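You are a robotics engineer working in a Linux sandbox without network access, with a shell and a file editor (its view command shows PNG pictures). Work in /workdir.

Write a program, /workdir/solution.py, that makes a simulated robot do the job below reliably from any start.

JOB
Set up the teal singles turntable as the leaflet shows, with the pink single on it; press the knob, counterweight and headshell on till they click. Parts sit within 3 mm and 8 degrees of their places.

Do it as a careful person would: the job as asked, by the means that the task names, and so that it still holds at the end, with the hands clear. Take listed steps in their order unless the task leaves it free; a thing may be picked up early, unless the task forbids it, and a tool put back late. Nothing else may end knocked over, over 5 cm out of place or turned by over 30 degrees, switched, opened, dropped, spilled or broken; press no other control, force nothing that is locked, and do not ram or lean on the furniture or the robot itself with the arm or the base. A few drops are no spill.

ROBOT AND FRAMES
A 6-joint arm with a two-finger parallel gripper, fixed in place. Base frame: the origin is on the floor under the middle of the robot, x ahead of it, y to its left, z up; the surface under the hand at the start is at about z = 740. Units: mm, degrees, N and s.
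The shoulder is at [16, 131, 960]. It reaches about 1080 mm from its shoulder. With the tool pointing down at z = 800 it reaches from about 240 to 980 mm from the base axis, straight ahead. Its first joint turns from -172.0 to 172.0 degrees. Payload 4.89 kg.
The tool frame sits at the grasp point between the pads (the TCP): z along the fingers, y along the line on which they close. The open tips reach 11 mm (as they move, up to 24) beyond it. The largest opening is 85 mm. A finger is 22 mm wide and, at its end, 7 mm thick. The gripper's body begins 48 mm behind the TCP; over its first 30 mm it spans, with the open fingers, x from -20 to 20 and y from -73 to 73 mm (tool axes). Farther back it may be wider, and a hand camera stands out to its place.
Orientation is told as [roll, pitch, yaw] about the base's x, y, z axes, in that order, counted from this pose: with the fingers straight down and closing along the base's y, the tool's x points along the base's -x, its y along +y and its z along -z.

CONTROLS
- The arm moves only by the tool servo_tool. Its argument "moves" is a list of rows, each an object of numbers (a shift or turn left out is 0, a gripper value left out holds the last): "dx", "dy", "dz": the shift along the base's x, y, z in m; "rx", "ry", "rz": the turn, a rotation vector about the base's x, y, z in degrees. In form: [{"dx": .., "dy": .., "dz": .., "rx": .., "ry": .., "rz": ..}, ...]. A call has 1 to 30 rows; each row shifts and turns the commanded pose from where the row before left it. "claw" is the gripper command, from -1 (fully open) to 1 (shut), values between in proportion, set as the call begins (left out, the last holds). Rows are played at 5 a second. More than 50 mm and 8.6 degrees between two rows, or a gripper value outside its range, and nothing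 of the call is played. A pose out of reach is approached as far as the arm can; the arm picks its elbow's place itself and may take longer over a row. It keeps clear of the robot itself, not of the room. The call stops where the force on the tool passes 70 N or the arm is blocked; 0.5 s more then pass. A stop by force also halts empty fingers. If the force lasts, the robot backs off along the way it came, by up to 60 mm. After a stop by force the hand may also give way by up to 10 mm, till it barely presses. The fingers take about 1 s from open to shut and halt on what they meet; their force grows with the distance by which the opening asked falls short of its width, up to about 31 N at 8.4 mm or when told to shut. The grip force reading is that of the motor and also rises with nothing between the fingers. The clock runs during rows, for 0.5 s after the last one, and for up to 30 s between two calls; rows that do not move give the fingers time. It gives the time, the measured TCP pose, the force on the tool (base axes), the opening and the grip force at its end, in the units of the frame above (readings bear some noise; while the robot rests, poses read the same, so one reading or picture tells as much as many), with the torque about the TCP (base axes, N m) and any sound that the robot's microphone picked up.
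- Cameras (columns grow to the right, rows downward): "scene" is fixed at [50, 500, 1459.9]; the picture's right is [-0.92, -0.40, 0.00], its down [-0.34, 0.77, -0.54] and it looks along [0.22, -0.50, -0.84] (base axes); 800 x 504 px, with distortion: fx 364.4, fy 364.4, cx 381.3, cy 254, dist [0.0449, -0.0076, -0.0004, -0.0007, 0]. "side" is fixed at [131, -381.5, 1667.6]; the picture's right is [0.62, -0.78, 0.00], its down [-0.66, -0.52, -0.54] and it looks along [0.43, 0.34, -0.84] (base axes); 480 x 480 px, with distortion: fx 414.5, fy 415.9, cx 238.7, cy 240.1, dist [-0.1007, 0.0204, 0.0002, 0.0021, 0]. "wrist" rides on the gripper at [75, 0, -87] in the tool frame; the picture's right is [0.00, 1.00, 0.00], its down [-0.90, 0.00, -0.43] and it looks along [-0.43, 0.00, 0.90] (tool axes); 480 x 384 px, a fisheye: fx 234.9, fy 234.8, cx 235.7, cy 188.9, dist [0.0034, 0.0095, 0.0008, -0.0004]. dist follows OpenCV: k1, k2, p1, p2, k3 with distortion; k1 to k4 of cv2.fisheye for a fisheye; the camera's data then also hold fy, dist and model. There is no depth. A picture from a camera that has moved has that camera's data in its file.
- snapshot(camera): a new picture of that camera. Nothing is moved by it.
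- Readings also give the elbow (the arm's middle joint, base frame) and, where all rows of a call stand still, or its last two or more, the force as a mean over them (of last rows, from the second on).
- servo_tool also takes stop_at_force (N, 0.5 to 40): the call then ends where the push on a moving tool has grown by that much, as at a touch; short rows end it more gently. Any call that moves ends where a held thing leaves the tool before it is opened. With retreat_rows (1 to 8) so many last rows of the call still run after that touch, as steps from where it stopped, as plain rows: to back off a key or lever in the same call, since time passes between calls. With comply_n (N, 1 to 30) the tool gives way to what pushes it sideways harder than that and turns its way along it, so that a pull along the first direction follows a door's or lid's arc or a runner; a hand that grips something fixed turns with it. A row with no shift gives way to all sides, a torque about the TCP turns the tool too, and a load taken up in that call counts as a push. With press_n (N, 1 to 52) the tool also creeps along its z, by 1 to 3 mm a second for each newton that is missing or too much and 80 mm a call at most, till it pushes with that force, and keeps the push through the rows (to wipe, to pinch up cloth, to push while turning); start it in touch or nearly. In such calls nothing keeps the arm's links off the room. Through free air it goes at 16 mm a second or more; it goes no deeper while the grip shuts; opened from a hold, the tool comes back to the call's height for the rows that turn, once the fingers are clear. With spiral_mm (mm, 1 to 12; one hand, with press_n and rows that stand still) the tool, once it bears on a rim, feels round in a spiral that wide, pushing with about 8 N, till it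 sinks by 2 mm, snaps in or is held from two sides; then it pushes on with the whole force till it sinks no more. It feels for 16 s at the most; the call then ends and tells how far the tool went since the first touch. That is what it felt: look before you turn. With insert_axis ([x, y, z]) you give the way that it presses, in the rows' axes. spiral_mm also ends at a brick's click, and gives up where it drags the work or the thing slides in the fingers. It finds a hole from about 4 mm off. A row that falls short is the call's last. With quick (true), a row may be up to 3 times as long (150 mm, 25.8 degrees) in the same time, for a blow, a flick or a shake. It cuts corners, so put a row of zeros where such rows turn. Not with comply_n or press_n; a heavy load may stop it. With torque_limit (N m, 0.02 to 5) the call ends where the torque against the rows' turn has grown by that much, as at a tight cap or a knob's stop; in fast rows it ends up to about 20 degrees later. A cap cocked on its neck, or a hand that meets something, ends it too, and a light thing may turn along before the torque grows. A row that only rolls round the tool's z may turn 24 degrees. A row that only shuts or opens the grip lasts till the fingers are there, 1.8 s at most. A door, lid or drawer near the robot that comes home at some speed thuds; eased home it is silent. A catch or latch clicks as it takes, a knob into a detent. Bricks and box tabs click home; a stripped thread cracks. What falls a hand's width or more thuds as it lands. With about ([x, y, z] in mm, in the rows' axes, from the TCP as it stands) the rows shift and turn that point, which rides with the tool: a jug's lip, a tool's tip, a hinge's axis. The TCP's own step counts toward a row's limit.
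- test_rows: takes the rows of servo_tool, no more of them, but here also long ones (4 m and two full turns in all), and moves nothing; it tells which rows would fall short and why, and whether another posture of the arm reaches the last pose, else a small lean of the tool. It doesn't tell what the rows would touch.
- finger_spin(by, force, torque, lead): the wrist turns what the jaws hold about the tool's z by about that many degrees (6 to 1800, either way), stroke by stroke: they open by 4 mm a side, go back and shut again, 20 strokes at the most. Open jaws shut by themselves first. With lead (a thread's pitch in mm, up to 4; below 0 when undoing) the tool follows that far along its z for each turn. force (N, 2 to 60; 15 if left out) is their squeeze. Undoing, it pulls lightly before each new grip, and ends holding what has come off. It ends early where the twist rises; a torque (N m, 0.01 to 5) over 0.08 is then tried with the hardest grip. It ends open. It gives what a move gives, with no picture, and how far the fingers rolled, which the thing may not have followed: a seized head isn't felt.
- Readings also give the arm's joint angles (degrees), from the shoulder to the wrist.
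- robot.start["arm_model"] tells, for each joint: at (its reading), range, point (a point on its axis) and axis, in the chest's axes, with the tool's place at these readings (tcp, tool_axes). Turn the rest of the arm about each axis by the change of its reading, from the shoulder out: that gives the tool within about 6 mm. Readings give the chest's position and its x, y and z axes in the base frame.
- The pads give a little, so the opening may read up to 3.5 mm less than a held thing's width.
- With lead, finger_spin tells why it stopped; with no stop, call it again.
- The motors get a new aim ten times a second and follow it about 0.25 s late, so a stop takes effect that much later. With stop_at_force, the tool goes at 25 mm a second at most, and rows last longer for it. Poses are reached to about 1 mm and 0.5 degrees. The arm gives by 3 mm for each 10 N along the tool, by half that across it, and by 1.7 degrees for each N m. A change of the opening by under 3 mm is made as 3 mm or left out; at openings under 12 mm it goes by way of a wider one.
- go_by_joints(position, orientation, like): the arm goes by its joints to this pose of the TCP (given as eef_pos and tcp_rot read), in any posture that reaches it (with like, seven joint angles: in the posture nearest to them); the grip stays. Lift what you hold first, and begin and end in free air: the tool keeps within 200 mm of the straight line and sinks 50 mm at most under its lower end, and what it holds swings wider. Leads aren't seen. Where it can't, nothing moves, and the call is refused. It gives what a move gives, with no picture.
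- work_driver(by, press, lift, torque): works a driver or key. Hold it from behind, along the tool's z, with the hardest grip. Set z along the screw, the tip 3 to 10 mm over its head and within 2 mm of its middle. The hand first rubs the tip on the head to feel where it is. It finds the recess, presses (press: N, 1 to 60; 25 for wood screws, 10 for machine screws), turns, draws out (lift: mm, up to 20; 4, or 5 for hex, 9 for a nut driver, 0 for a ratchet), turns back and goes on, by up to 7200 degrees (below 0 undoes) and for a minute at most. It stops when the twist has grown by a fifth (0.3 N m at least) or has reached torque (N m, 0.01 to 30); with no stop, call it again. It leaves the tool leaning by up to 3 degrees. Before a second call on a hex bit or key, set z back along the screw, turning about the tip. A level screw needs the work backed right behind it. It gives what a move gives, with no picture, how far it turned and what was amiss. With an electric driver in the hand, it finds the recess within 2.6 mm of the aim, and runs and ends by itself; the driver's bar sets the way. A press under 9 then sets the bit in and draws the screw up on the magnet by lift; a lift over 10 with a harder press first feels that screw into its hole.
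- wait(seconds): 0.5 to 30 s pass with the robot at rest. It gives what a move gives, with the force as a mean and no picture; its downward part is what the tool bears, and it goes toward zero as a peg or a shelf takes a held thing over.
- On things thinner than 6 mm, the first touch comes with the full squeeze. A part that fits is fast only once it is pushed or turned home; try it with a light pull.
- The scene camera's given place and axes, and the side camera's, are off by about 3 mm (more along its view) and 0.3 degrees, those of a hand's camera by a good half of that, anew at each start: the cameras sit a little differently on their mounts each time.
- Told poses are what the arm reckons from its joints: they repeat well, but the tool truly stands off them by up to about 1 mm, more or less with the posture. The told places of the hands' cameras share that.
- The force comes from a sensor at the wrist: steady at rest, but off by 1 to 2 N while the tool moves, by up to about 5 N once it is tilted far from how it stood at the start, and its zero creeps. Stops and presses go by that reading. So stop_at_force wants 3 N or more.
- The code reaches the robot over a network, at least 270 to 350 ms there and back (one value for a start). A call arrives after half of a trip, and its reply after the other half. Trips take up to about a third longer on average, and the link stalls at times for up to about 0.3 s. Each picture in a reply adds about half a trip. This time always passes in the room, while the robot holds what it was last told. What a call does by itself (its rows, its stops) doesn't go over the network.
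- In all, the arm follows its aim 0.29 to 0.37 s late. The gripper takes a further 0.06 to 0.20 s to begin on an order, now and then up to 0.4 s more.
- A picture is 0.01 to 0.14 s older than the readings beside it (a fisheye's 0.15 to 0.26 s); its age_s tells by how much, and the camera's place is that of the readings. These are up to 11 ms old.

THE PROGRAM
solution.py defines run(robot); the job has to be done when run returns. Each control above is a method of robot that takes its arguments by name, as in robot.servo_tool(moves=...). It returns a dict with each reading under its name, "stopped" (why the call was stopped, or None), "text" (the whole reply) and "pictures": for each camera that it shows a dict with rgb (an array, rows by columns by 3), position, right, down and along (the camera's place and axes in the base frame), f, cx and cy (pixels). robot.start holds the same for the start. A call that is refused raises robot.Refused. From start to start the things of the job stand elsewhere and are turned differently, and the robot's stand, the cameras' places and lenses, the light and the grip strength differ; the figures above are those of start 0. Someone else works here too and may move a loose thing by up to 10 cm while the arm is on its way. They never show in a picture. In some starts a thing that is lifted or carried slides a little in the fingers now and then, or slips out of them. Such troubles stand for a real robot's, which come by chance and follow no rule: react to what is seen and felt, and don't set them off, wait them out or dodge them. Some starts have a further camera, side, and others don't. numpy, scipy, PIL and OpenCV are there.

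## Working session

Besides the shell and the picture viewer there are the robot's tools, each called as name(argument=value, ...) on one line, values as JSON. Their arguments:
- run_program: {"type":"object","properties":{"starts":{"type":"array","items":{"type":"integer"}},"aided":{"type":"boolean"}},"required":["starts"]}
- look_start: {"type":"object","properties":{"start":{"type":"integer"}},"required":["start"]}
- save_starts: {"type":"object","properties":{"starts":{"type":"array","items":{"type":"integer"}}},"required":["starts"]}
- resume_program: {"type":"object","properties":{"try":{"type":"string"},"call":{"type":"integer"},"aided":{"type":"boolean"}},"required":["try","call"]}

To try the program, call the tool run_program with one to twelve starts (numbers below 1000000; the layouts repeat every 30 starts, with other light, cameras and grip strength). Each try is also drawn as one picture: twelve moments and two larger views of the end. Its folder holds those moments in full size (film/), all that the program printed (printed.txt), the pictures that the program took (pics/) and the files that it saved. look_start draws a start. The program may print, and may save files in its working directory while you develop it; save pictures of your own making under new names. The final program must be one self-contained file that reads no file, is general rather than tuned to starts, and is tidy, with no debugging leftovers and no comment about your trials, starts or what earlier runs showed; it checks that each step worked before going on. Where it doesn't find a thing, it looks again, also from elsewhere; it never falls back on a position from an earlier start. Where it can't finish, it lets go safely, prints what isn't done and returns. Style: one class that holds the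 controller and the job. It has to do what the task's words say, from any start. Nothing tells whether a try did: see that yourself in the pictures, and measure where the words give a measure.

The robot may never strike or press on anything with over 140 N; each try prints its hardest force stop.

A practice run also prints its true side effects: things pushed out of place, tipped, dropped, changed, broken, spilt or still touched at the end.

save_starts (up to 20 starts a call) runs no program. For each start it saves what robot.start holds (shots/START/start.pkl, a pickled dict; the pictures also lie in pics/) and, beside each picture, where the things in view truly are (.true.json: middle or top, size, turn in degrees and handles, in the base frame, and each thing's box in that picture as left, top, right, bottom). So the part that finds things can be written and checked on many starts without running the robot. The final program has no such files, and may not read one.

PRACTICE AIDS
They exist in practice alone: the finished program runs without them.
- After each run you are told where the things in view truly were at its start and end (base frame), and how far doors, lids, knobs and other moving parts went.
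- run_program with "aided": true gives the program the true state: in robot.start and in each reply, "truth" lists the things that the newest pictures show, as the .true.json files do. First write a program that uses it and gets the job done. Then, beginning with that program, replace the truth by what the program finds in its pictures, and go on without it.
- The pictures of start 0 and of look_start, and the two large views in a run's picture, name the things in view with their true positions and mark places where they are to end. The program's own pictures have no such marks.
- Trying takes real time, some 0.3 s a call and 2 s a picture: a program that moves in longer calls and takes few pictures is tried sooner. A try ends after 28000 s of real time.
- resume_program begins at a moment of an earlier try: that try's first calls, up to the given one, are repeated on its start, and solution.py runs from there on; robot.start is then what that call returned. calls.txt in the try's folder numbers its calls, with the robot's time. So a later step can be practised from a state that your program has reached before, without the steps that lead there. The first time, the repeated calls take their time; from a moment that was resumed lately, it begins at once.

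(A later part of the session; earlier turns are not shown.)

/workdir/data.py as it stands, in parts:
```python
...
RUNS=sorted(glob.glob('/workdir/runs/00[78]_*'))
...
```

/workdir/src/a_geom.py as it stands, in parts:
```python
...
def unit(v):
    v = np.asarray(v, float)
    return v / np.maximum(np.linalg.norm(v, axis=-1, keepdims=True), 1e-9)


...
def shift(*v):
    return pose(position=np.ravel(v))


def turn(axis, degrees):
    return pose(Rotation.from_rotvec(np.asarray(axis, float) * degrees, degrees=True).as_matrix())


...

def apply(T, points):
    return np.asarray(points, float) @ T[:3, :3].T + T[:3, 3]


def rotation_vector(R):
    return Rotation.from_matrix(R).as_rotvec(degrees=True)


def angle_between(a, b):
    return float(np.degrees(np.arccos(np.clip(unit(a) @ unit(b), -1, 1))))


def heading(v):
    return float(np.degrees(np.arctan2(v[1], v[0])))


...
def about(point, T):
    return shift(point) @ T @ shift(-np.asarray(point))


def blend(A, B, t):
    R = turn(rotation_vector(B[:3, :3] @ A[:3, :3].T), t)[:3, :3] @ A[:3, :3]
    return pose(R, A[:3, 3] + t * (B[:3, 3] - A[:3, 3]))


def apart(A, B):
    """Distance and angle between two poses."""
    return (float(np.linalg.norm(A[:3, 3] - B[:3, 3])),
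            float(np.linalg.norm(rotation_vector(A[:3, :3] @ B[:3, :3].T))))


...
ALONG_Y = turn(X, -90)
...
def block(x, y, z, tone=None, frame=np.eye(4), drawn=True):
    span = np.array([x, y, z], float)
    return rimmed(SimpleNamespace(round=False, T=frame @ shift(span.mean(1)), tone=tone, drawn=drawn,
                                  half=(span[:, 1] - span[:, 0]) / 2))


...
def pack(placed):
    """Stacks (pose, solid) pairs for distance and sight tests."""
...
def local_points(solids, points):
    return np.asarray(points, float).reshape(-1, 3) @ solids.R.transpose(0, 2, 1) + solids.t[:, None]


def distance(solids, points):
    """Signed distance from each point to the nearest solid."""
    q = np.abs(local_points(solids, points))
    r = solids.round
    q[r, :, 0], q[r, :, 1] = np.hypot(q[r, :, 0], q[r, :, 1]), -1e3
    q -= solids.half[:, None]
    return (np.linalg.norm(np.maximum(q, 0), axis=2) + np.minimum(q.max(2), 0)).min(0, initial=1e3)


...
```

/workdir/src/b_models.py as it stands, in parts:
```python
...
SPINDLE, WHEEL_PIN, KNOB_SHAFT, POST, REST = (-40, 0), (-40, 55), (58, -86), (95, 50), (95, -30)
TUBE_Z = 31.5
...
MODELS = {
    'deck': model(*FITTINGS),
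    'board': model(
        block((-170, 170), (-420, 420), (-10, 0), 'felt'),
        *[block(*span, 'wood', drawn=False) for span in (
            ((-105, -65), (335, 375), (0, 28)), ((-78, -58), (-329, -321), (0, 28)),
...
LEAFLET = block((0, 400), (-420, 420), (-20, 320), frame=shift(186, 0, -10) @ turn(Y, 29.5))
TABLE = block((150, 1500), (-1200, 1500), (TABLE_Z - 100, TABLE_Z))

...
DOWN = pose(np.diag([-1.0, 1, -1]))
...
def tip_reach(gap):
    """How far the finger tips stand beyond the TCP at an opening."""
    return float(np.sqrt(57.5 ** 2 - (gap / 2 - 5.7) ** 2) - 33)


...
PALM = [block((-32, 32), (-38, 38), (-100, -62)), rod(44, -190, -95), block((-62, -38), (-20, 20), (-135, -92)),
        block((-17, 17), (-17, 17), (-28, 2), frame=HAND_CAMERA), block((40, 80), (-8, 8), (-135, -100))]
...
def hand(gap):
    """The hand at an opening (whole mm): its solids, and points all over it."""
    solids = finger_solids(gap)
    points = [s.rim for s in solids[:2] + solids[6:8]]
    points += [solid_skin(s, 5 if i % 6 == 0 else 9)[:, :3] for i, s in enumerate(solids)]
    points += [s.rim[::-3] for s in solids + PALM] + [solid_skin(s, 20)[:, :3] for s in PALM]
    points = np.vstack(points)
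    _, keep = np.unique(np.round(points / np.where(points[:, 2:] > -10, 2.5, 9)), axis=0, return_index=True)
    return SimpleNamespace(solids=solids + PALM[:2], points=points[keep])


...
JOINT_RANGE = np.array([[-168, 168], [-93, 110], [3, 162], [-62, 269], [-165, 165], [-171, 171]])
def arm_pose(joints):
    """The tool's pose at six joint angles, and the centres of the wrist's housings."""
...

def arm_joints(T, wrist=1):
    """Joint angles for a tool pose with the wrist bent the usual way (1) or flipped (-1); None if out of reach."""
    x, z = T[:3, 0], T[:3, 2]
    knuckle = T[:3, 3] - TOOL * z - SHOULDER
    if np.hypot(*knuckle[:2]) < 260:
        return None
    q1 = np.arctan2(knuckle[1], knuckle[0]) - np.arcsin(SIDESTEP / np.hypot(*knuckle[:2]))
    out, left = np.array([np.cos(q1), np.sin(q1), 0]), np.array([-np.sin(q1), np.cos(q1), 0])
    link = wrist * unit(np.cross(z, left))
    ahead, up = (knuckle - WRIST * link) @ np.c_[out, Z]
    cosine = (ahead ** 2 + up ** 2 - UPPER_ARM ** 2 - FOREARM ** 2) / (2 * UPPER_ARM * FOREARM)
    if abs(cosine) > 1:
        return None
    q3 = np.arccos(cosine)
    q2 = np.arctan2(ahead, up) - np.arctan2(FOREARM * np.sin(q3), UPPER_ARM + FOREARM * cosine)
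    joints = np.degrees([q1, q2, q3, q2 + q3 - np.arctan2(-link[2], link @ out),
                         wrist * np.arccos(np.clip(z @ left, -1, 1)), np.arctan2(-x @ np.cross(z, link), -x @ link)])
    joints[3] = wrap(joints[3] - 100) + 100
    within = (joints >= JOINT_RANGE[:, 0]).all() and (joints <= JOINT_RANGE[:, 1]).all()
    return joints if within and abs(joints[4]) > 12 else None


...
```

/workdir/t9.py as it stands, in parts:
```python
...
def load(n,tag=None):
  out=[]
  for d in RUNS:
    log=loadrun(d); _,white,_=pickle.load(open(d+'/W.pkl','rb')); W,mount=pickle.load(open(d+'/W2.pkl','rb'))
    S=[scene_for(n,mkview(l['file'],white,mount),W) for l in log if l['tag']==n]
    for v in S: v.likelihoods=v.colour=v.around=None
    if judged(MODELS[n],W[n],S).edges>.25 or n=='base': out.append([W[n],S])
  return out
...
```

```bash
cd /workdir && cat dev.py data.py t6.py t7.py; cat collect.py | head -200
```

```text
import glob,json,sys,os,pickle,time
def build(pat='src/[a-d]_*.py'):
    return ''.join(open(f).read() for f in sorted(glob.glob('/workdir/'+pat)))
exec(compile(build(),'built','exec'))
np.set_printoptions(linewidth=200,suppress=True,precision=2)
cv2.setNumThreads(1)
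def picture(f):
    c=json.load(open(f.replace('.png','.json'))); c['rgb']=cv2.imread(f)[:,:,::-1].copy(); return c
def mkview(f,white,mount=np.eye(4),gap=85):
    c=picture(f); v=make_view(c,mount,white,gap); v.rgb=c['rgb']; return v
def overlay(shape,T,view,S=380,half=None,draw=True):
    uv=to_pixels(view,apply(T,shape.hull))[0]; c=(uv.min(0)+uv.max(0))/2; h=half or np.ptp(uv,axis=0).max()*.6+4
    k=S/(2*h); im=cv2.warpAffine(view.rgb[:,:,::-1].copy(),np.array([[k,0,S/2-k*c[0]],[0,k,S/2-k*c[1]]]),(S,S),flags=cv2.INTER_CUBIC)
    if draw:
      for p in outline(shape,T,view)[1]:
        cv2.circle(im,tuple(int(x) for x in np.round(((p-c)*k+S/2)*8)),8,(255,0,255),-1,cv2.LINE_AA,3)
    return im[::-1,::-1].copy()
def sheet(ims,cols,out):
    h=max(i.shape[0] for i in ims); w=max(i.shape[1] for i in ims); rows=(len(ims)+cols-1)//cols
    M=np.zeros((rows*h,cols*w,3),np.uint8)
    for k,i in enumerate(ims): M[k//cols*h:k//cols*h+i.shape[0],k%cols*w:k%cols*w+i.shape[1]]=i
    cv2.imwrite(out,M)
def show(T): return f"{T[:3,3].round(2)} z{T[:3,2].round(3)} yaw {heading(T[:3,0]):.1f}"
from dev import *
NAMES={'singles turntable':'base','spindle hub':'hub','drive wheel':'wheel','small platter':'platter','centre adapter':'adapter','pink vinyl single':'single','short tonearm':'tonearm','red headshell':'headshell','tonearm counterweight':'weight','cream speed knob':'knob'}
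RUNS=sorted(glob.glob('/workdir/runs/00[78]_*'))
def loadrun(d):
    log=pickle.load(open(d+'/log.pkl','rb')); F=sorted(glob.glob(d+'/pics/*wrist.png'))[1:]
    assert len(F)==len(log)
    for l,f in zip(log,F): l['file']=f; l['tag']=NAMES.get(l['tag'],l['tag']); l['truth']={NAMES.get(k,k):v for k,v in l['truth'].items()}
    return log
from data import *
from multiprocessing import Pool
def one(k):
  log=loadrun(RUNS[k]); tr=log[-1]['truth']|log[5]['truth']
  _,white,_=pickle.load(open(RUNS[k]+'/W.pkl','rb')); G,mount=pickle.load(open(RUNS[k]+'/GT.pkl','rb'))
  V=[mkview(l['file'],white,mount) for l in log[:6]]; W={n:G[n] for n in ('board','base','single','platter')}; T0=time.time(); o=RUNS[k][-2:]
  for n in ('adapter','hub','tonearm','wheel','headshell','weight','knob'):
    S=[scene_for(n,v,W) for v in V[1:]]; sh=MODELS[n]
    P=spots(sh,S,W['board'][:2,3]+(-60,0),(290,590),[748,758,770,783,797],4)
    R=seek(n,S,P); b=R[0]; W[n]=b.T; t=tr[n]; c=sh.middle if n!='tonearm' else (0,-42,20.5)
    e=np.linalg.norm(apply(b.T,c)-t['centre']); tl=angle_between(b.T[:3,2],Z)-(t['tilt'] if n!='headshell' else 0)
    if n in('wheel','weight'): tl=min(tl,180-2*t['tilt']-tl,key=abs)
    r=[x for x in R if differ(sh,x.T,b.T)[0]>20]
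    o+=f" |{n[:3]} {e:.0f}"+(f" T{tl:.0f}" if abs(tl)>10 else '')+f" {b.score:.1f}:{b.tones*10:.0f}/{b.edges*10:.0f}"+(f"({r[0].score:.1f})" if r else '')+f"#{np.argmin([np.linalg.norm(p-t['centre']) for p in P])}".replace('#0','')
  return o+f" {time.time()-T0:.0f}s"
if __name__=='__main__':
  for o in Pool(2).imap(one,[int(a) for a in sys.argv[1:]] or range(len(RUNS))): print(o)
from data import *
from multiprocessing import Pool
def setup(k):
  log=loadrun(RUNS[k]); tr=log[5]['truth']|{}
  for n,t in log[-1]['truth'].items(): tr.setdefault(n,t)
  W,white,mount=pickle.load(open(RUNS[k]+'/W.pkl','rb'))
  V=[mkview(l['file'],white) for l in log]
  for n in list(W):
    if n!='board' and np.linalg.norm(apply(W[n],MODELS[n].middle)-tr[n]['centre'])>16: del W[n]
  def sc(m,tags): return [scene_for(m,v,W) for v,l in zip(V,log) if l['tag'] in tags]
  for v in V: v.T=v.told@mount
  W['base'][2,3]=790;W['single'][2,3]=795;W['platter'][2,3]=750
  W['base']=fit(MODELS['base'],W['base'],sc('base',('base',)),WIDE,(W['base'],LEVEL))
  mount,ps=calibrate([(MODELS['deck'],W['base'],sc('base',('base',)))]+[(MODELS[m],W[m],sc(m,('survey','base'))) for m in ('single','platter')],mount)
  W.update(zip(('base','single','platter'),ps))
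  for v in V: v.T=v.told@mount
  W['board']=fit(MODELS['board'],W['board'],sc('board',('survey',)),WIDE,(W['board'],LEVEL))
  return log,tr,W,V,mount,sc
def one(k):
  log,tr,W,V,mount,sc=setup(k); T0=time.time()
  o=f"{RUNS[k][-2:]}"
  ims=[]
  for n in ('adapter','hub','wheel','headshell','tonearm','weight','knob'):
    S=sc(n,(n,)); sh=MODELS[n]; t=[l for l in log if l['tag']==n][-1]['truth'][n]
    P=spots(sh,S,t['centre'][:2],(70,70),[748,758,770,783,797],3 if n=='tonearm' else 1)
    b=seek(n,S,P)[0]; W[n]=b.T
    e=np.linalg.norm(apply(b.T,sh.middle if n!='tonearm' else (0,-42,20.5))-t['centre']); tl=angle_between(b.T[:3,2],Z)-(t['tilt'] if n!='headshell' else 0)
    if n in('wheel','weight'): tl=min(tl,180-2*t['tilt']-tl,key=abs)
    riv=max(judged(sh,fit(sh,b.T@t,S),S).score for t in twins(n))
    o+=f" |{n[:3]} {e:.1f}"+(f" T{tl:.0f}" if abs(tl)>2.5 else '')+(f" Y{wrap(heading(b.T[:3,0])-t['yaw']):.0f}" if n in('headshell','tonearm') and abs(wrap(heading(b.T[:3,0])-t['yaw']))>2.5 else '')+f" {b.tones*10:.0f}/{b.edges*10:.0f}"+(f" d{b.score-riv:.1f}" if n not in('wheel','weight') else '')
    if len(sys.argv)>1: ims+=[overlay(sh,b.T,v,S=250) for v in S]
  if ims: sheet(ims,6,f'v/s.png')
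  pickle.dump((W,mount),open(RUNS[k]+'/W2.pkl','wb'))
  return o+f" {time.time()-T0:.0f}s"
if __name__=='__main__':
  for o in Pool(2).imap(one,[int(a) for a in sys.argv[1:]] or range(len(RUNS))): print(o)


class Collect:
    def __init__(self, robot):
        self.robot, self.state = robot, robot.start
        self.aim = self.tool
        self.where = {}
        self.extra = []
        self.log = []
        self.truth = {}

    @property
    def tool(self):
        R = Rotation.from_euler('xyz', self.state['tcp_rot'], degrees=True).as_matrix()
        return pose(R @ DOWN[:3, :3], self.state['eef_pos'])

    def world(self):
        placed = [(T, s) for name, T in self.where.items() for s in MODELS[name].solids]
        if 'board' in self.where:
            placed.append((self.where['board'], LEAFLET))
        return pack(placed + [(np.eye(4), TABLE)] + self.extra)

    def follow(self, poses):
        rows, at = [], self.aim
        for goal in poses:
            d, a = apart(at, goal)
            n = int(max(d / 48, a / 8.4)) + 1
            v, r = (goal[:3, 3] - at[:3, 3]) / n / 1000, rotation_vector(goal[:3, :3] @ at[:3, :3].T) / n
            rows += [dict(zip(('dx', 'dy', 'dz', 'rx', 'ry', 'rz'), map(float, [*v, *r])))] * n
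            at = goal
        rows += [{'dx': 0.0}]
        for i in range(0, len(rows), 30):
            self.state = self.robot.servo_tool(moves=rows[i:i + 30])
            if self.state['stopped']:
                print('stopped', self.state['stopped'])
        self.aim = at
        if apart(at, self.tool)[0] > 1.5:
            print('off', apart(at, self.tool)); self.aim = self.tool

    def travel(self, goal):
        world, start = self.world(), self.aim
        q0, q1 = arm_joints(start), arm_joints(goal)
        for lift in (0, 20, 45, 80, 120):
            A, B = shift(0, 0, lift) @ start, shift(0, 0, lift) @ goal
            n = int(max(apart(A, B)[0] / 47, np.abs(q1 - q0)[5] / 8, apart(A, B)[1] / 8)) + 1
            path = [pose(arm_pose(q0 + t * (q1 - q0))[0][:3, :3], A[:3, 3] + t * (B[:3, 3] - A[:3, 3])) for t in np.linspace(0, 1, n + 1)]
            if min(distance(world, apply(T, hand(85).points)).min() for T in path) > 10:
                break
        self.follow(path[0 if lift else 1:] + ([goal] if lift else []))

    def snap(self, tag):
        r = self.robot.snapshot(camera='wrist')
        for t in r.get('truth', []):
            self.truth[t['name']] = t
        self.log.append(dict(tag=tag, tool=self.tool, truth=dict(self.truth), pos=r['pictures']['wrist']['position']))

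    def viewpoint(self, target, yaw, near=145):
        world = self.world()
        for dist in (near, near + 20, near + 45, near + 80):
            for pitch in (20, 5):
                T = tool_at((0, 0, 0), yaw, pitch)
                cam = T @ HAND_CAMERA
                T = shift(target - cam[:3, 3] - dist * cam[:3, 2]) @ T
                if arm_joints(T) is not None and distance(world, apply(T, hand(85).points)).min() > 15:
                    return T

    def run(self):
        import pickle
        self.follow([tool_at((610, 0, 1150), 0, 15)])
        self.snap('over')
        s = self.truth['small platter']['centre']
        bx, by = s[0] - 60, s[1] - 285
        for y in (480, 240, 0, -240, -480):
            T = tool_at((0, 0, 0), 0, 5)
            self.follow([shift(np.array([bx - 220, by + y, 1060]) - (T @ HAND_CAMERA)[:3, 3]) @ T])
            self.snap('survey')
        self.where['board'] = shift(bx, by, 750)
        t = self.truth['singles turntable']
        self.where['base'] = shift(*t['centre'][:2], 790) @ turn(Z, t['yaw'])
        self.where['single'] = shift(*self.truth['pink vinyl single']['centre'][:2], 795)
        self.extra = [(shift(*self.truth[n]['centre'][:2], 0), rod(r, 740, 812 if r < 40 else 795)) for n, r in (('spindle hub', 28), ('short tonearm', 95))]
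        for name in ('short tonearm', 'cream speed knob', 'red headshell', 'tonearm counterweight', 'singles turntable', 'centre adapter', 'drive wheel', 'spindle hub', 'small platter'):
            c = np.array(self.truth[name]['centre'])
            yaws, near = (-65, 0, 65), 145
            if name == 'singles turntable':
                c = apply(self.where['base'], (30, 10, 5)); near = 190; yaws = (-90, -30, 30, 90)
            if name == 'short tonearm':
                near = 170
            if name == 'small platter':
                near, yaws = 180, (-40, 40)
            if self.log[-1]['tool'][0, 1] * -1 > 0:
                yaws = yaws[::-1]
            for yaw in yaws:
                T = self.viewpoint(c, heading(c) + yaw, near)
                if T is None:
                    T = self.viewpoint(c, heading(c) + yaw * .6, near)
                if T is not None:
                    self.travel(T)
                    self.snap(name)
        pickle.dump(self.log, open('log.pkl', 'wb'))
        print(len(self.log), self.state['t'])


def run(robot):
    Collect(robot).run()
```

View /workdir/start0/pics/000_scene.png

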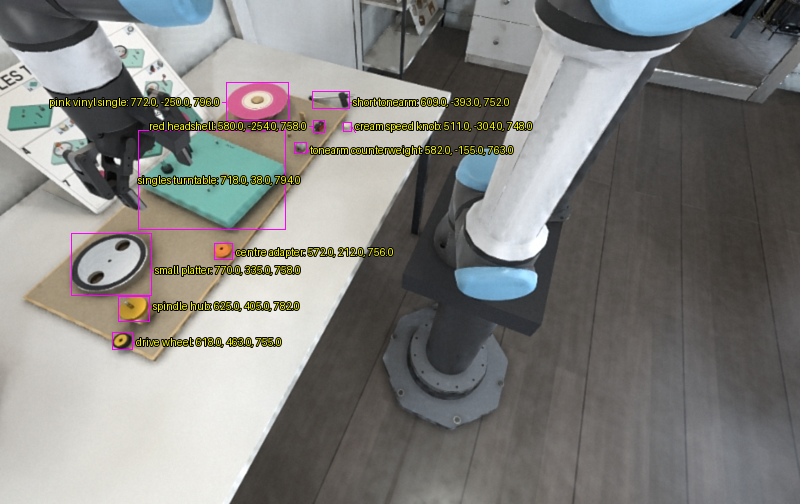

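```bash
cd /workdir && ls runs v | head -120; ls shots/0 shots/0/pics; python -c "
import json
for t in json.load(open('shots/0/pics/000_scene.true.json')): print(t)" | cut -c1-400
```

```text
runs:
002_start1
004_start9
005_start9
006_start9
007_start1
007_start12
007_start15
007_start24
007_start6
007_start8
008_start32
008_start35
008_start40
008_start41
008_start46
008_start49
008_start52
008_start55
008_start57
008_start59

v:
a.png
b.png
c.png
s.png
s2.png
shots/0:
pics
start.pkl

shots/0/pics:
000_scene.json
000_scene.png
000_scene.true.json
000_side.json
000_side.png
000_side.true.json
000_wrist.json
000_wrist.png
000_wrist.true.json
time_s
things
```

```bash
cd /workdir && python -c "
import json
for t in json.load(open('shots/0/pics/000_scene.true.json'))['things']: print(t)" | cut -c1-420; ls pics runs/008_start32 | head -40; ls runs/004_start9 runs/005_start9 runs/006_start9/pics | head -60; cat tab.py | head -30
```

```text
{'name': 'singles turntable', 'centre': [718.0, 38.0, 794.0], 'size': [280.0, 220.0, 88.0], 'yaw': -5.0, 'tilt': 0, 'foot_top_z': [750.0, 838.0], 'box': [138, 130, 285, 229]}
{'name': 'spindle hub', 'centre': [625.0, 405.0, 782.0], 'size': [50.0, 50.0, 57.0], 'yaw': -90.0, 'tilt': 0, 'foot_top_z': [754.0, 811.0], 'box': [118, 296, 149, 321]}
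{'name': 'drive wheel', 'centre': [618.0, 463.0, 755.0], 'size': [30.0, 30.0, 10.0], 'yaw': -141.0, 'tilt': 0, 'foot_top_z': [750.0, 760.0], 'box': [112, 332, 132, 349]}
{'name': 'small platter', 'centre': [770.0, 335.0, 758.0], 'size': [150.0, 150.0, 16.0], 'yaw': -82.0, 'tilt': 0, 'foot_top_z': [750.0, 766.0], 'box': [71, 233, 151, 295]}
{'name': 'centre adapter', 'centre': [572.0, 212.0, 756.0], 'size': [37.0, 37.0, 13.0], 'yaw': -32.0, 'tilt': 0, 'foot_top_z': [750.0, 763.0], 'box': [214, 243, 232, 259]}
{'name': 'pink vinyl single', 'centre': [772.0, -250.0, 796.0], 'size': [175.0, 175.0, 2.0], 'yaw': -90.0, 'tilt': 0, 'foot_top_z': [795.0, 797.0], 'box': [226, 82, 288, 120]}
{'name': 'short tonearm', 'centre': [609.0, -393.0, 752.0], 'size': [22.0, 124.0, 40.0], 'yaw': 98.0, 'tilt': 13, 'foot_top_z': [718.0, 786.0], 'box': [312, 91, 349, 108]}
{'name': 'red headshell', 'centre': [580.0, -254.0, 758.0], 'size': [16.0, 17.0, 44.0], 'yaw': -10.0, 'tilt': 90, 'foot_top_z': [750.0, 767.0], 'box': [313, 120, 324, 132]}
{'name': 'tonearm counterweight', 'centre': [582.0, -155.0, 763.0], 'size': [26.0, 26.0, 18.0], 'yaw': 0.0, 'tilt': 90, 'foot_top_z': [750.0, 776.0], 'box': [294, 142, 306, 153]}
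{'name': 'cream speed knob', 'centre': [511.0, -304.0, 748.0], 'size': [22.0, 22.0, 16.0], 'yaw': -46.0, 'tilt': 0, 'foot_top_z': [740.0, 756.0], 'box': [343, 122, 351, 131]}
pics:

runs/008_start32:
GT.pkl
W.pkl
W2.pkl
calls.txt
film
film.png
log.pkl
pics
printed.txt
solution.py
runs/004_start9:
calls.txt
film
film.png
pics
printed.txt
solution.py

runs/005_start9:
calls.txt
film
film.png
pics
printed.txt
solution.py
truth.pkl

runs/006_start9/pics:
000_scene.json
000_scene.png
000_side.json
000_side.png
000_wrist.json
000_wrist.png
037_side.json
037_side.png
041_side.json
041_side.png
046_side.json
046_side.png
051_side.json
051_side.png
056_side.json
056_side.png
061_side.json
061_side.png
import json,glob,pickle
T={}
for s in range(40):
    d={}
    for f in glob.glob(f'shots/{s}/pics/*.true.json'):
        for t in json.load(open(f))['things']: d[t['name']]=t
    T[s]=d
names=sorted({n for d in T.values() for n in d})
print(names)
for n in names:
    print(n)
    for s in range(30):
        t=T[s].get(n)
        if t: print('  ',s,[int(x) for x in t['centre']],[int(x) for x in t['size']],t['yaw'],t['tilt'],t['foot_top_z'],{k:v for k,v in t.items() if k not in('name','centre','size','yaw','tilt','foot_top_z','box')} or '')
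```

```bash
cd /workdir && cp -r src src_v1 && python - <<'E'
import re
p='src/a_geom.py'; s=open(p).read()
s=s.replace('''def distance(solids, points):
    """Signed distance from each point to the nearest solid."""
    q = np.abs(local_points(solids, points))
    r = solids.round
    q[r, :, 0], q[r, :, 1] = np.hypot(q[r, :, 0], q[r, :, 1]), -1e3
    q -= solids.half[:, None]
    return (np.linalg.norm(np.maximum(q, 0), axis=2) + np.minimum(q.max(2), 0)).min(0, initial=1e3)
''','''def distances(solids, points):
    """Signed distances from each solid to each point."""
    x, y, z = np.abs(solids.R @ np.asarray(points, float).reshape(-1, 3).T + solids.t[..., None]).transpose(1, 0, 2)
    r = solids.round
    x[r], y[r] = np.sqrt(x[r] ** 2 + y[r] ** 2), -1e3
    x, y, z = (v - half[:, None] for v, half in zip((x, y, z), solids.half.T))
    return np.sqrt(x.clip(0) ** 2 + y.clip(0) ** 2 + z.clip(0) ** 2) + np.maximum(np.maximum(x, y), z).clip(None, 0)


def distance(solids, points):
    return distances(solids, points).min(0, initial=1e3)
''')
s=s.replace('''def apply(T, points):
    return np.asarray(points, float) @ T[:3, :3].T + T[:3, 3]
''','''def apply(T, points):
    return np.asarray(points, float) @ T[:3, :3].T + T[:3, 3]


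def apply_each(poses, points):
    return points @ poses[:, :3, :3].transpose(0, 2, 1) + poses[:, None, :3, 3]
''')
open(p,'w').write(s)
p='src/b_models.py'; s=open(p).read()
s=s.replace('''    """The hand at an opening (whole mm): its solids, and points all over it."""''','''    """The hand at an opening (whole mm): its solids, points all over it, and the outermost of these."""''')
s=s.replace('''    return SimpleNamespace(solids=solids + PALM[:2], points=points[keep])
''','''    ways = np.array([(x, y, z) for x in (-3, -1, 1, 3) for y in (-3, -1, 1, 3) for z in (0.2, 2, 30)])
    return SimpleNamespace(solids=solids + PALM[:2], points=points[keep],
                           corners=points[np.unique((points @ ways.T).argmax(0))])
''')
s=s.replace('''TABLE = block(''','''CLUTTER = block((-10, 400), (560, 1000), (-10, 140))
TABLE = block(''')
open(p,'w').write(s)
E
cat > src/d_plan.py <<'E'


# ---------------------------------------------------------------- where the parts go

def seat(host, place, way, length, clicks=False):
    """A part's place on its host, the way it goes on there and over what length."""
    return SimpleNamespace(host=host, T=place, way=way, length=length, clicks=clicks)


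SEATS = {
    'wheel': seat('base', shift(*WHEEL_PIN, 0.3), -Z, 9),
    'hub': seat('base', shift(*SPINDLE, 0.6), -Z, 24),
    'platter': seat('base', shift(*SPINDLE, 0.6), -Z, 33),
    'knob': seat('base', shift(*KNOB_SHAFT, 1), -Z, 9, clicks=True),
    'adapter': seat('base', shift(*SPINDLE, 16.6), -Z, 17),
    'tonearm': seat('base', shift(*POST, 11), -Z, 24),
    'weight': seat('tonearm', shift(0, 29, TUBE_Z) @ ALONG_Y, -Y, 21, clicks=True),
    'headshell': seat('tonearm', shift(0, -115.6, TUBE_Z), Y, 8, clicks=True),
    'single': seat('base', shift(*SPINDLE, 16.6), -Z, 13),
}
RESTS = {'hub': [turn(X, 48)], 'wheel': [np.eye(4)], 'platter': [np.eye(4)], 'weight': [ALONG_Y],
         'knob': [np.eye(4), ALONG_Y], 'adapter': [np.eye(4), ALONG_Y],
         'tonearm': [turn(X, 13), turn(Y, 90), turn(Y, -90)], 'headshell': [np.eye(4), turn(Y, 90), turn(Y, -90)]}
SPINS = np.array([turn(Z, yaw) for yaw in range(0, 360, 15)])


def alike(name):
    """The turns of a part, in its own frame, that make no difference."""
    turns = SPINS if MODELS[name].symmetric else SPINS[::12] if name == 'platter' else SPINS[:1]
    if name in ('wheel', 'weight'):
        turns = np.vstack([turns, about(MODELS[name].heart, turn(X, 180)) @ turns])
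    return turns


def nearest_alike(name, T, other):
    """Of the poses that are as good as T, the one turned most like the other."""
    poses = T @ alike(name)
    T = poses[(poses[:, :3, :3] * other[:3, :3]).sum((1, 2)).argmax()]
    if MODELS[name].symmetric:
        T = T @ turn(Z, heading(other[:3, 0] @ T[:3, :3]))
    return T


# ---------------------------------------------------------------- planning grips and ways

def site(width, frames, contact, cost=0.0, betas=range(-180, 180, 10)):
    """A place to grip: frames whose y is the closing line, and the points between the pads, 1 mm apart."""
    return SimpleNamespace(width=width, frames=np.array(frames), contact=contact, cost=cost, betas=betas)


def stretch(length, axis):
    return (np.arange(round(length)) - (round(length) - 1) / 2)[:, None] * axis


def round_site(radius, low, high, cost=0.0, frame=np.eye(4), step=360, betas=range(-180, 180, 10)):
    frames = [frame @ turn(Z, yaw) @ shift(0, 0, (low + high) / 2) @ DOWN for yaw in range(0, 360, step)]
    return site(2 * radius, frames, stretch(high - low, Z), cost, betas)


SITES = {
    'wheel': [round_site(15, 0, 10)],
    'hub': [round_site(3.4, 9, 30), round_site(24.7, 0, 9), round_site(3.9, -23, 0, 0.5)],
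    'knob': [round_site(11, 0, 16)],
    'adapter': [round_site(18.7, 0, 8)],
    'weight': [round_site(12.8, -9, 9)],
    'tonearm': [round_site(10.5, 10, 40, step=90),
                round_site(3.7, -58, -26, 1.5, shift(0, 0, TUBE_Z) @ ALONG_Y, 15, range(60, 121, 15)),
                round_site(3.7, -58, -26, 1.5, shift(0, 0, TUBE_Z) @ ALONG_Y, 15, range(-120, -59, 15))],
    'headshell': [site(15.8, [shift(0, -21, -2) @ turn(Z, yaw) @ DOWN for yaw in (90, -90)],
                       np.vstack([stretch(24, X), stretch(12, Z)])),
                  site(42.7, [shift(0, -14.3, 1) @ turn(Z, yaw) @ DOWN for yaw in (0, 180)],
                       np.vstack([stretch(5, X), stretch(5, Z)]), 1.5)],
}
PLATTER_WIDTH, PLATTER_OPENING = 63.6, 78


def crowding(world, tools, points):
    """For each tool pose a cost that grows as its points near the solids; it is infinite where they may touch."""
    margin = 1 + 0.03 * (points[:, 2].max() - points[:, 2])
    costs = [np.zeros(0)]
    for first in range(0, len(tools), 500):
        batch = tools[first:first + 500]
        slack = (distances(world, apply_each(batch, points)).reshape(-1, len(batch), len(points)) - margin).min(2)
        costs.append(np.where(slack.min(0) < 0, np.inf, ((1 - slack / 5).clip(0) ** 2).sum(0)))
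    return np.concatenate(costs)


@lru_cache(None)
def grips(name):
    """Sets of ways to hold a part: the tool's poses in the part's frame with their costs, width and openings."""
    if name == 'platter':
        betas = np.arange(-12, 13, 4)
        tools = np.array([shift(0, 0, 13) @ turn(X, beta) @ turn(Z, 90) @ DOWN @ shift(0, 0, 6 - tip_reach(PLATTER_WIDTH))
                          for beta in betas])
        return [SimpleNamespace(tools=tools, costs=np.abs(betas) / 20, width=PLATTER_WIDTH, openings=[PLATTER_OPENING])]
    sets = []
    for s in SITES[name]:
        tip = tip_reach(s.width)
        offsets = np.array([turn(Y, beta) @ shift(aside, 0, depth - tip) for beta in s.betas for aside in (-6, -3, 0, 3, 6)
                            for depth in (*range(-3, 10), 11, 13, 16, 19)])
        x, _, z = apply_each(np.linalg.inv(offsets), s.contact).transpose(2, 0, 1)
        touch = (np.minimum(11 - np.abs(x), tip - z) / 2).clip(0, 1).sum(1)
        costs = s.cost + 8 / touch.clip(1) + (x.mean(1) / 10) ** 2
        tools = (s.frames[:, None] @ offsets[touch > 3]).reshape(-1, 4, 4)
        costs = np.tile(costs[touch > 3], len(s.frames))
        costs += crowding(MODELS[name].body, tools, hand(round(s.width + 8)).corners)
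        sets.append(SimpleNamespace(tools=tools[costs < 9], costs=costs[costs < 9], width=s.width,
                                    openings=[s.width + 18, s.width + 10]))
    return sets


def nearby(placed, point, reach):
    return pack([entry for entry, d in zip(placed, distances(pack(placed), point)[:, 0]) if d < reach])


def rough_costs(placed, parts, held, steep):
    """For each grip of a set and each pose of the part, a quick lower bound on the cost of standing there."""
    tools = (parts[None] @ held.tools[:, None]).reshape(-1, 4, 4)
    tilt = np.degrees(np.arccos(-tools[:, 2, 2].clip(-1, 1)))
    facing = (unit(tools[:, :2, 0]) * unit(tools[:, :2, 3])).sum(1)
    costs = np.where(tilt < 68, (tilt / steep) ** 2 + 0.15 * (1 + facing), np.inf)
    fine = np.isfinite(costs)
    costs[fine] += crowding(nearby(placed, parts[0, :3, 3], 90), tools[fine], hand(round(held.width)).corners)
    return costs.reshape(len(held.tools), len(parts))


def arm_cost(world, tool, wrist=1):
    """What it costs the arm to hold a tool pose; infinite where it can't, or where its wrist would touch."""
    joints = arm_joints(tool, wrist)
    if joints is None or distance(world, arm_pose(joints)[1]).min() < 66:
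        return np.inf
    room = np.minimum(joints - JOINT_RANGE[:, 0], JOINT_RANGE[:, 1] - joints)
    return ((1 - np.r_[room, abs(joints[4]) - 12] / 25).clip(0) ** 2).sum()


def stand_cost(world, tool, width, opening, steps):
    """The cost of a tool pose beyond its rough one: shut, open, and shifted by each of the steps."""
    moves = [shift(step) @ tool for step in steps]
    cost = arm_cost(world, tool) + max(arm_cost(world, T) for T in moves) / 2
    if cost < np.inf:
        cost += crowding(world, tool[None], hand(round(width)).points)[0] / 4
    if cost < np.inf:
        cost += crowding(world, np.array([tool] + moves), hand(round(opening)).points).max() / 2
    return cost


def cheapest(bounds, evaluate, limit):
    """The best of at most limit options, taken in the order of their lower bounds; evaluate gives (cost, result)."""
    best = (np.inf, None)
    for i in np.argsort(bounds)[:limit]:
        if bounds[i] >= best[0] - 0.05:
            break
        best = min(best, evaluate(i), key=lambda option: option[0])
    return best


def plan_grip(name, T, placed, goals, back):
    """The best grip for taking a part from T to one of the goal poses, which it enters from back; None if none does."""
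    world, body, starts = pack(placed), MODELS[name].body, T @ alike(name)

    def picking(held, grip, k, rough):
        tool = starts[k] @ grip
        steps = [-d * tool[:3, 2] for d in (12, 25, 45)] + [40 * Z]
        options = [(rough + 0.4 * i + stand_cost(world, tool, held.width, opening, steps), (starts[k], opening))
                   for i, opening in enumerate(held.openings)]
        return min(options, key=lambda option: option[0])

    def placing(held, grip, k, rough):
        tool = goals[k] @ grip
        steps = [back, back + 25 * Z, -15 * tool[:3, 2], -45 * tool[:3, 2]]
        return rough + stand_cost(world, tool, held.width, held.openings[-1], steps), goals[k]

    def best_of(held):
        at_start, at_goal = rough_costs(placed, starts, held, 45), rough_costs(placed, goals, held, 35)

        def both(i):
            grip = held.tools[i]
            ways = grip @ np.array([shift(0, 0, -d) for d in (0, 8, 20)])
            if name != 'platter' and np.isinf(crowding(body, ways, hand(round(held.width + 7)).points)).any():
                return np.inf, None
            place_cost, goal = cheapest(at_goal[i], lambda k: placing(held, grip, k, at_goal[i, k]), 8)
            if goal is None:
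                return np.inf, None
            pick_cost, pick = cheapest(at_start[i], lambda k: picking(held, grip, k, at_start[i, k]), 8)
            cost = held.costs[i] + pick_cost + place_cost
            return cost, pick and SimpleNamespace(cost=cost, grip=grip, width=held.width, start=pick[0], opening=pick[1],
                                                  goal=goal, release=held.openings[-1])
        bounds = held.costs + at_start.min(1) + at_goal.min(1)
        first = cheapest(bounds, both, 25)
        return first if first[1] else cheapest(bounds, both, 250)

    return min((best_of(held) for held in grips(name)), key=lambda option: option[0])[1]


def free_spot(name, T, board, placed):
    """A roomy place on the board or the table before it, not far from a part."""
    reach = MODELS[name].size / 2
    grid = np.array([(x, y, -10 * (x < -170)) for x in range(-270, 120, 15) for y in range(-390, 391, 15)
                     if abs(x + 170) > reach + 8])
    grid = apply(board, grid)
    things = pack([(P, s) for P, s in placed if s is not TABLE and s.tone != 'felt'])
    room = distance(things, grid + 10 * Z).clip(None, reach + 110)
    return grid[(room - 0.1 * np.linalg.norm(grid - T[:3, 3], axis=1) - 0.5 * (np.hypot(*grid.T[:2]) - 780).clip(0)).argmax()]


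def raised(T, height, wrist):
    """The pose lifted to a height, and drawn in as far as the arm's reach needs."""
    for pull in (0, 15, 30, 60, 100) if height > T[2, 3] else ():
        above = shift((height - T[2, 3]) * Z - pull * unit(T[:3, 3] * (1, 1, 0))) @ T
        if arm_joints(above, wrist) is not None:
            return above
    return T


def route(world, start, goal, points, wrist):
    """Legs of poses that take the tool, with the points it carries, low and clear from start to goal; None if none do."""
    ends = [distance(world, apply(T, points)).min() for T in (start, goal)]
    for lift in (0, 15, 30, 50, 75, 100, 140, 200, 280):
        height = min(start[2, 3], goal[2, 3]) + lift
        A, B = raised(start, height, wrist), raised(goal, height, wrist)
        first, last = arm_joints(A, wrist, slack=8), arm_joints(B, wrist, slack=8)
        if first is None or last is None:
            continue
        count = int(max(apart(A, B)[0] / 42, apart(A, B)[1] / 7.5, np.abs(last - first).max() / 9)) + 1
        sweep = [arm_pose(first + t * (last - first)) for t in np.linspace(0, 1, 2 * count + 1)]
        path = [blend(start, A, 0.5)] + [T for T, _ in sweep] + [blend(B, goal, 0.5)]
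        needs = [min(14, ends[0] - 1 + 0.2 * sum(apart(T, start)), ends[1] - 1 + 0.2 * sum(apart(T, goal))) for T in path]
        if (all(distance(world, housings).min() > 64 for _, housings in sweep)
                and all(distance(world, apply(T, points)).min() > need for T, need in zip(path, needs))):
            return [[A]] * (A is not start) + [[T for T, _ in sweep[2::2]]] + [[goal]] * (B is not goal)
    return None
E
python - <<'E'
p='/workdir/src/b_models.py'; s=open(p).read()
s=s.replace('''def arm_joints(T, wrist=1):
    """Joint angles for a tool pose with the wrist bent the usual way (1) or flipped (-1); None if out of reach."""''','''def arm_joints(T, wrist=1, slack=0):
    """Joint angles for a tool pose with the wrist bent the usual way (1) or flipped (-1).

    None if the pose is out of reach, or more than slack degrees into the margin kept at the joints' ends.
    """''')
s=s.replace('''    within = (joints >= JOINT_RANGE[:, 0]).all() and (joints <= JOINT_RANGE[:, 1]).all()
    return joints if within and abs(joints[4]) > 12 else None''','''    within = (joints >= JOINT_RANGE[:, 0] - slack).all() and (joints <= JOINT_RANGE[:, 1] + slack).all()
    return joints if within and abs(joints[4]) > 12 - slack else None''')
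open(p,'w').write(s)
E
cat > t12.py <<'E'
from data import *
from multiprocessing import Pool
def placed_of(W,skip):
    P=[(T,s) for n,T in W.items() if n!=skip for s in MODELS[n].solids]
    return P+[(W['board'],LEAFLET),(W['board'],CLUTTER),(np.eye(4),TABLE)]
def one(k):
  W,mount=pickle.load(open(RUNS[k]+'/GT.pkl','rb')); o=RUNS[k][-2:]; T0=time.time()
  for n,s in SEATS.items():
    if n=='single': continue
    goal=W[s.host]@s.T; back=-(W[s.host][:3,:3]@s.way)*(s.length+8)
    p=plan_grip(n,W[n],placed_of(W,n),goal@alike(n),back)
    if p is None: o+=f' |{n[:3]} NONE'
    else: o+=f" |{n[:3]} {p.cost:.1f} w{p.width:.0f}"+''.join(f" {angle_between((T@p.grip)[:3,2],-Z):.0f}" for T in (p.start,p.goal))
    W[n]=goal
  return o+f" {time.time()-T0:.0f}s"
if __name__=='__main__':
  for o in Pool(2).imap(one,[int(a) for a in sys.argv[1:]] or range(len(RUNS))): print(o)
E
export OMP_NUM_THREADS=1 OPENBLAS_NUM_THREADS=1; time python t12.py; python -c "
from dev import *
print(len(hand(30).corners)); print(hand(30).corners)
for n in SITES: print(n,[len(h.tools) for h in grips(n)])"
```

```text
t1 |whe 2.0 w30 0 0 |hub 2.4 w7 37 30 |pla 0.1 w64 0 0 |kno 0.9 w22 0 0 |ada 3.9 w37 32 0 |ton 0.6 w21 4 10 |wei 0.8 w26 1 0 |hea 0.5 w16 0 0 15s
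12 |whe 2.6 w30 39 0 |hub 0.6 w7 0 0 |pla 0.0 w64 0 0 |kno 0.9 w22 0 0 |ada 3.7 w37 0 0 |ton 0.5 w21 4 10 |wei 0.6 w26 1 0 |hea 0.5 w16 0 0 8s
15 |whe 2.0 w30 0 0 |hub NONE |pla 0.2 w64 4 4 |kno 1.0 w22 0 0 |ada 3.8 w37 0 0 |ton NONE |wei 0.6 w26 0 0 |hea 0.5 w16 0 0 6s
24 |whe 2.6 w30 33 0 |hub 0.6 w7 0 0 |pla 0.1 w64 0 0 |kno 5.2 w22 60 30 |ada 3.8 w37 0 0 |ton 0.6 w21 3 10 |wei 0.7 w26 1 0 |hea 0.5 w16 0 0 7s
t6 |whe 1.9 w30 0 0 |hub 1.5 w7 39 10 |pla 0.0 w64 0 0 |kno 0.9 w22 0 0 |ada 3.7 w37 0 0 |ton 1.0 w21 1 0 |wei 0.6 w26 0 0 |hea 0.5 w16 0 0 7s
t8 |whe 1.9 w30 0 0 |hub 0.6 w7 0 0 |pla 0.0 w64 0 0 |kno 0.9 w22 0 0 |ada 3.8 w37 0 0 |ton NONE |wei 0.6 w26 0 0 |hea 0.4 w16 0 0 9s
32 |whe 1.9 w30 0 0 |hub 0.6 w7 0 0 |pla 0.3 w64 4 4 |kno 1.3 w22 0 0 |ada 3.9 w37 0 0 |ton 0.6 w21 9 10 |wei 0.6 w26 0 0 |hea 0.5 w16 0 0 7s
35 |whe 1.8 w30 0 0 |hub 1.9 w7 40 20 |pla 0.0 w64 0 0 |kno 0.9 w22 0 0 |ada 3.9 w37 22 0 |ton 0.5 w21 3 10 |wei 0.6 w26 0 0 |hea 0.5 w16 0 0 8s
40 |whe 1.9 w30 0 0 |hub 0.6 w7 0 0 |pla 0.0 w64 0 0 |kno 1.4 w22 26 10 |ada 3.8 w37 0 0 |ton NONE |wei 0.6 w26 0 0 |hea 0.4 w16 0 0 7s
41 |whe 1.9 w30 0 0 |hub 1.5 w7 38 10 |pla 0.0 w64 0 0 |kno 0.9 w22 0 0 |ada 3.7 w37 0 0 |ton 2.1 w7 11 0 |wei 0.6 w26 0 0 |hea 0.5 w16 0 0 6s
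46 |whe 1.9 w30 0 0 |hub 0.6 w7 0 0 |pla 0.0 w64 0 0 |kno 1.2 w22 0 0 |ada 3.8 w37 0 0 |ton NONE |wei 0.6 w26 0 0 |hea 0.4 w16 0 0 9s
49 |whe 2.5 w30 36 0 |hub 0.6 w7 0 0 |pla 0.0 w64 0 0 |kno 1.3 w22 21 10 |ada 3.7 w37 0 0 |ton 0.5 w21 0 0 |wei 0.6 w26 0 0 |hea 0.4 w16 0 0 9s
52 |whe 2.0 w30 0 0 |hub 0.6 w7 0 0 |pla 0.0 w64 0 0 |kno 0.9 w22 0 0 |ada 3.9 w37 0 0 |ton 3.4 w7 15 21 |wei 0.5 w26 1 0 |hea 0.5 w16 0 0 14s
55 |whe 1.8 w30 0 0 |hub 1.5 w7 27 20 |pla 0.0 w64 0 0 |kno 1.4 w22 29 10 |ada 3.8 w37 28 0 |ton 0.6 w21 4 10 |wei 0.6 w26 0 0 |hea 0.5 w16 0 0 8s
57 |whe 1.9 w30 0 0 |hub 0.6 w7 0 0 |pla 0.1 w64 0 0 |kno 0.9 w22 0 0 |ada 3.8 w37 21 0 |ton 0.7 w21 4 10 |wei 0.6 w26 0 0 |hea 0.4 w16 0 0 5s
59 |whe 1.9 w30 0 0 |hub 0.6 w7 0 0 |pla 0.0 w64 0 0 |kno 5.2 w22 60 30 |ada 3.7 w37 0 0 |ton 0.5 w21 0 0 |wei 0.6 w26 0 0 |hea 0.5 w16 0 0 6s
15
[[ -11.     22.5    23.74]
 [  11.     22.5    23.74]
 [  11.    -22.5    23.74]
 [ -11.    -22.5    23.74]
 [ -12.     66.04  -73.96]
 [  12.     64.62  -70.47]
 [  12.    -66.04  -73.96]
 [ -12.    -64.62  -70.47]
 [ -62.    -20.    -92.  ]
 [ -62.     20.    -95.79]
 [ 102.4    17.   -104.95]
 [  89.48  -17.    -77.88]
 [  91.1    17.    -81.26]
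 [  89.48   15.69  -77.88]
 [ 101.22  -17.   -105.52]]
wheel [2450]
hub [1820, 2430, 1948]
knob [2772]
adapter [2340]
weight [2820]
tonearm [10876, 8808, 8808]
headshell [5912, 4680]
real	1m8.606s
user	2m6.385s
sys	0m0.753s
```

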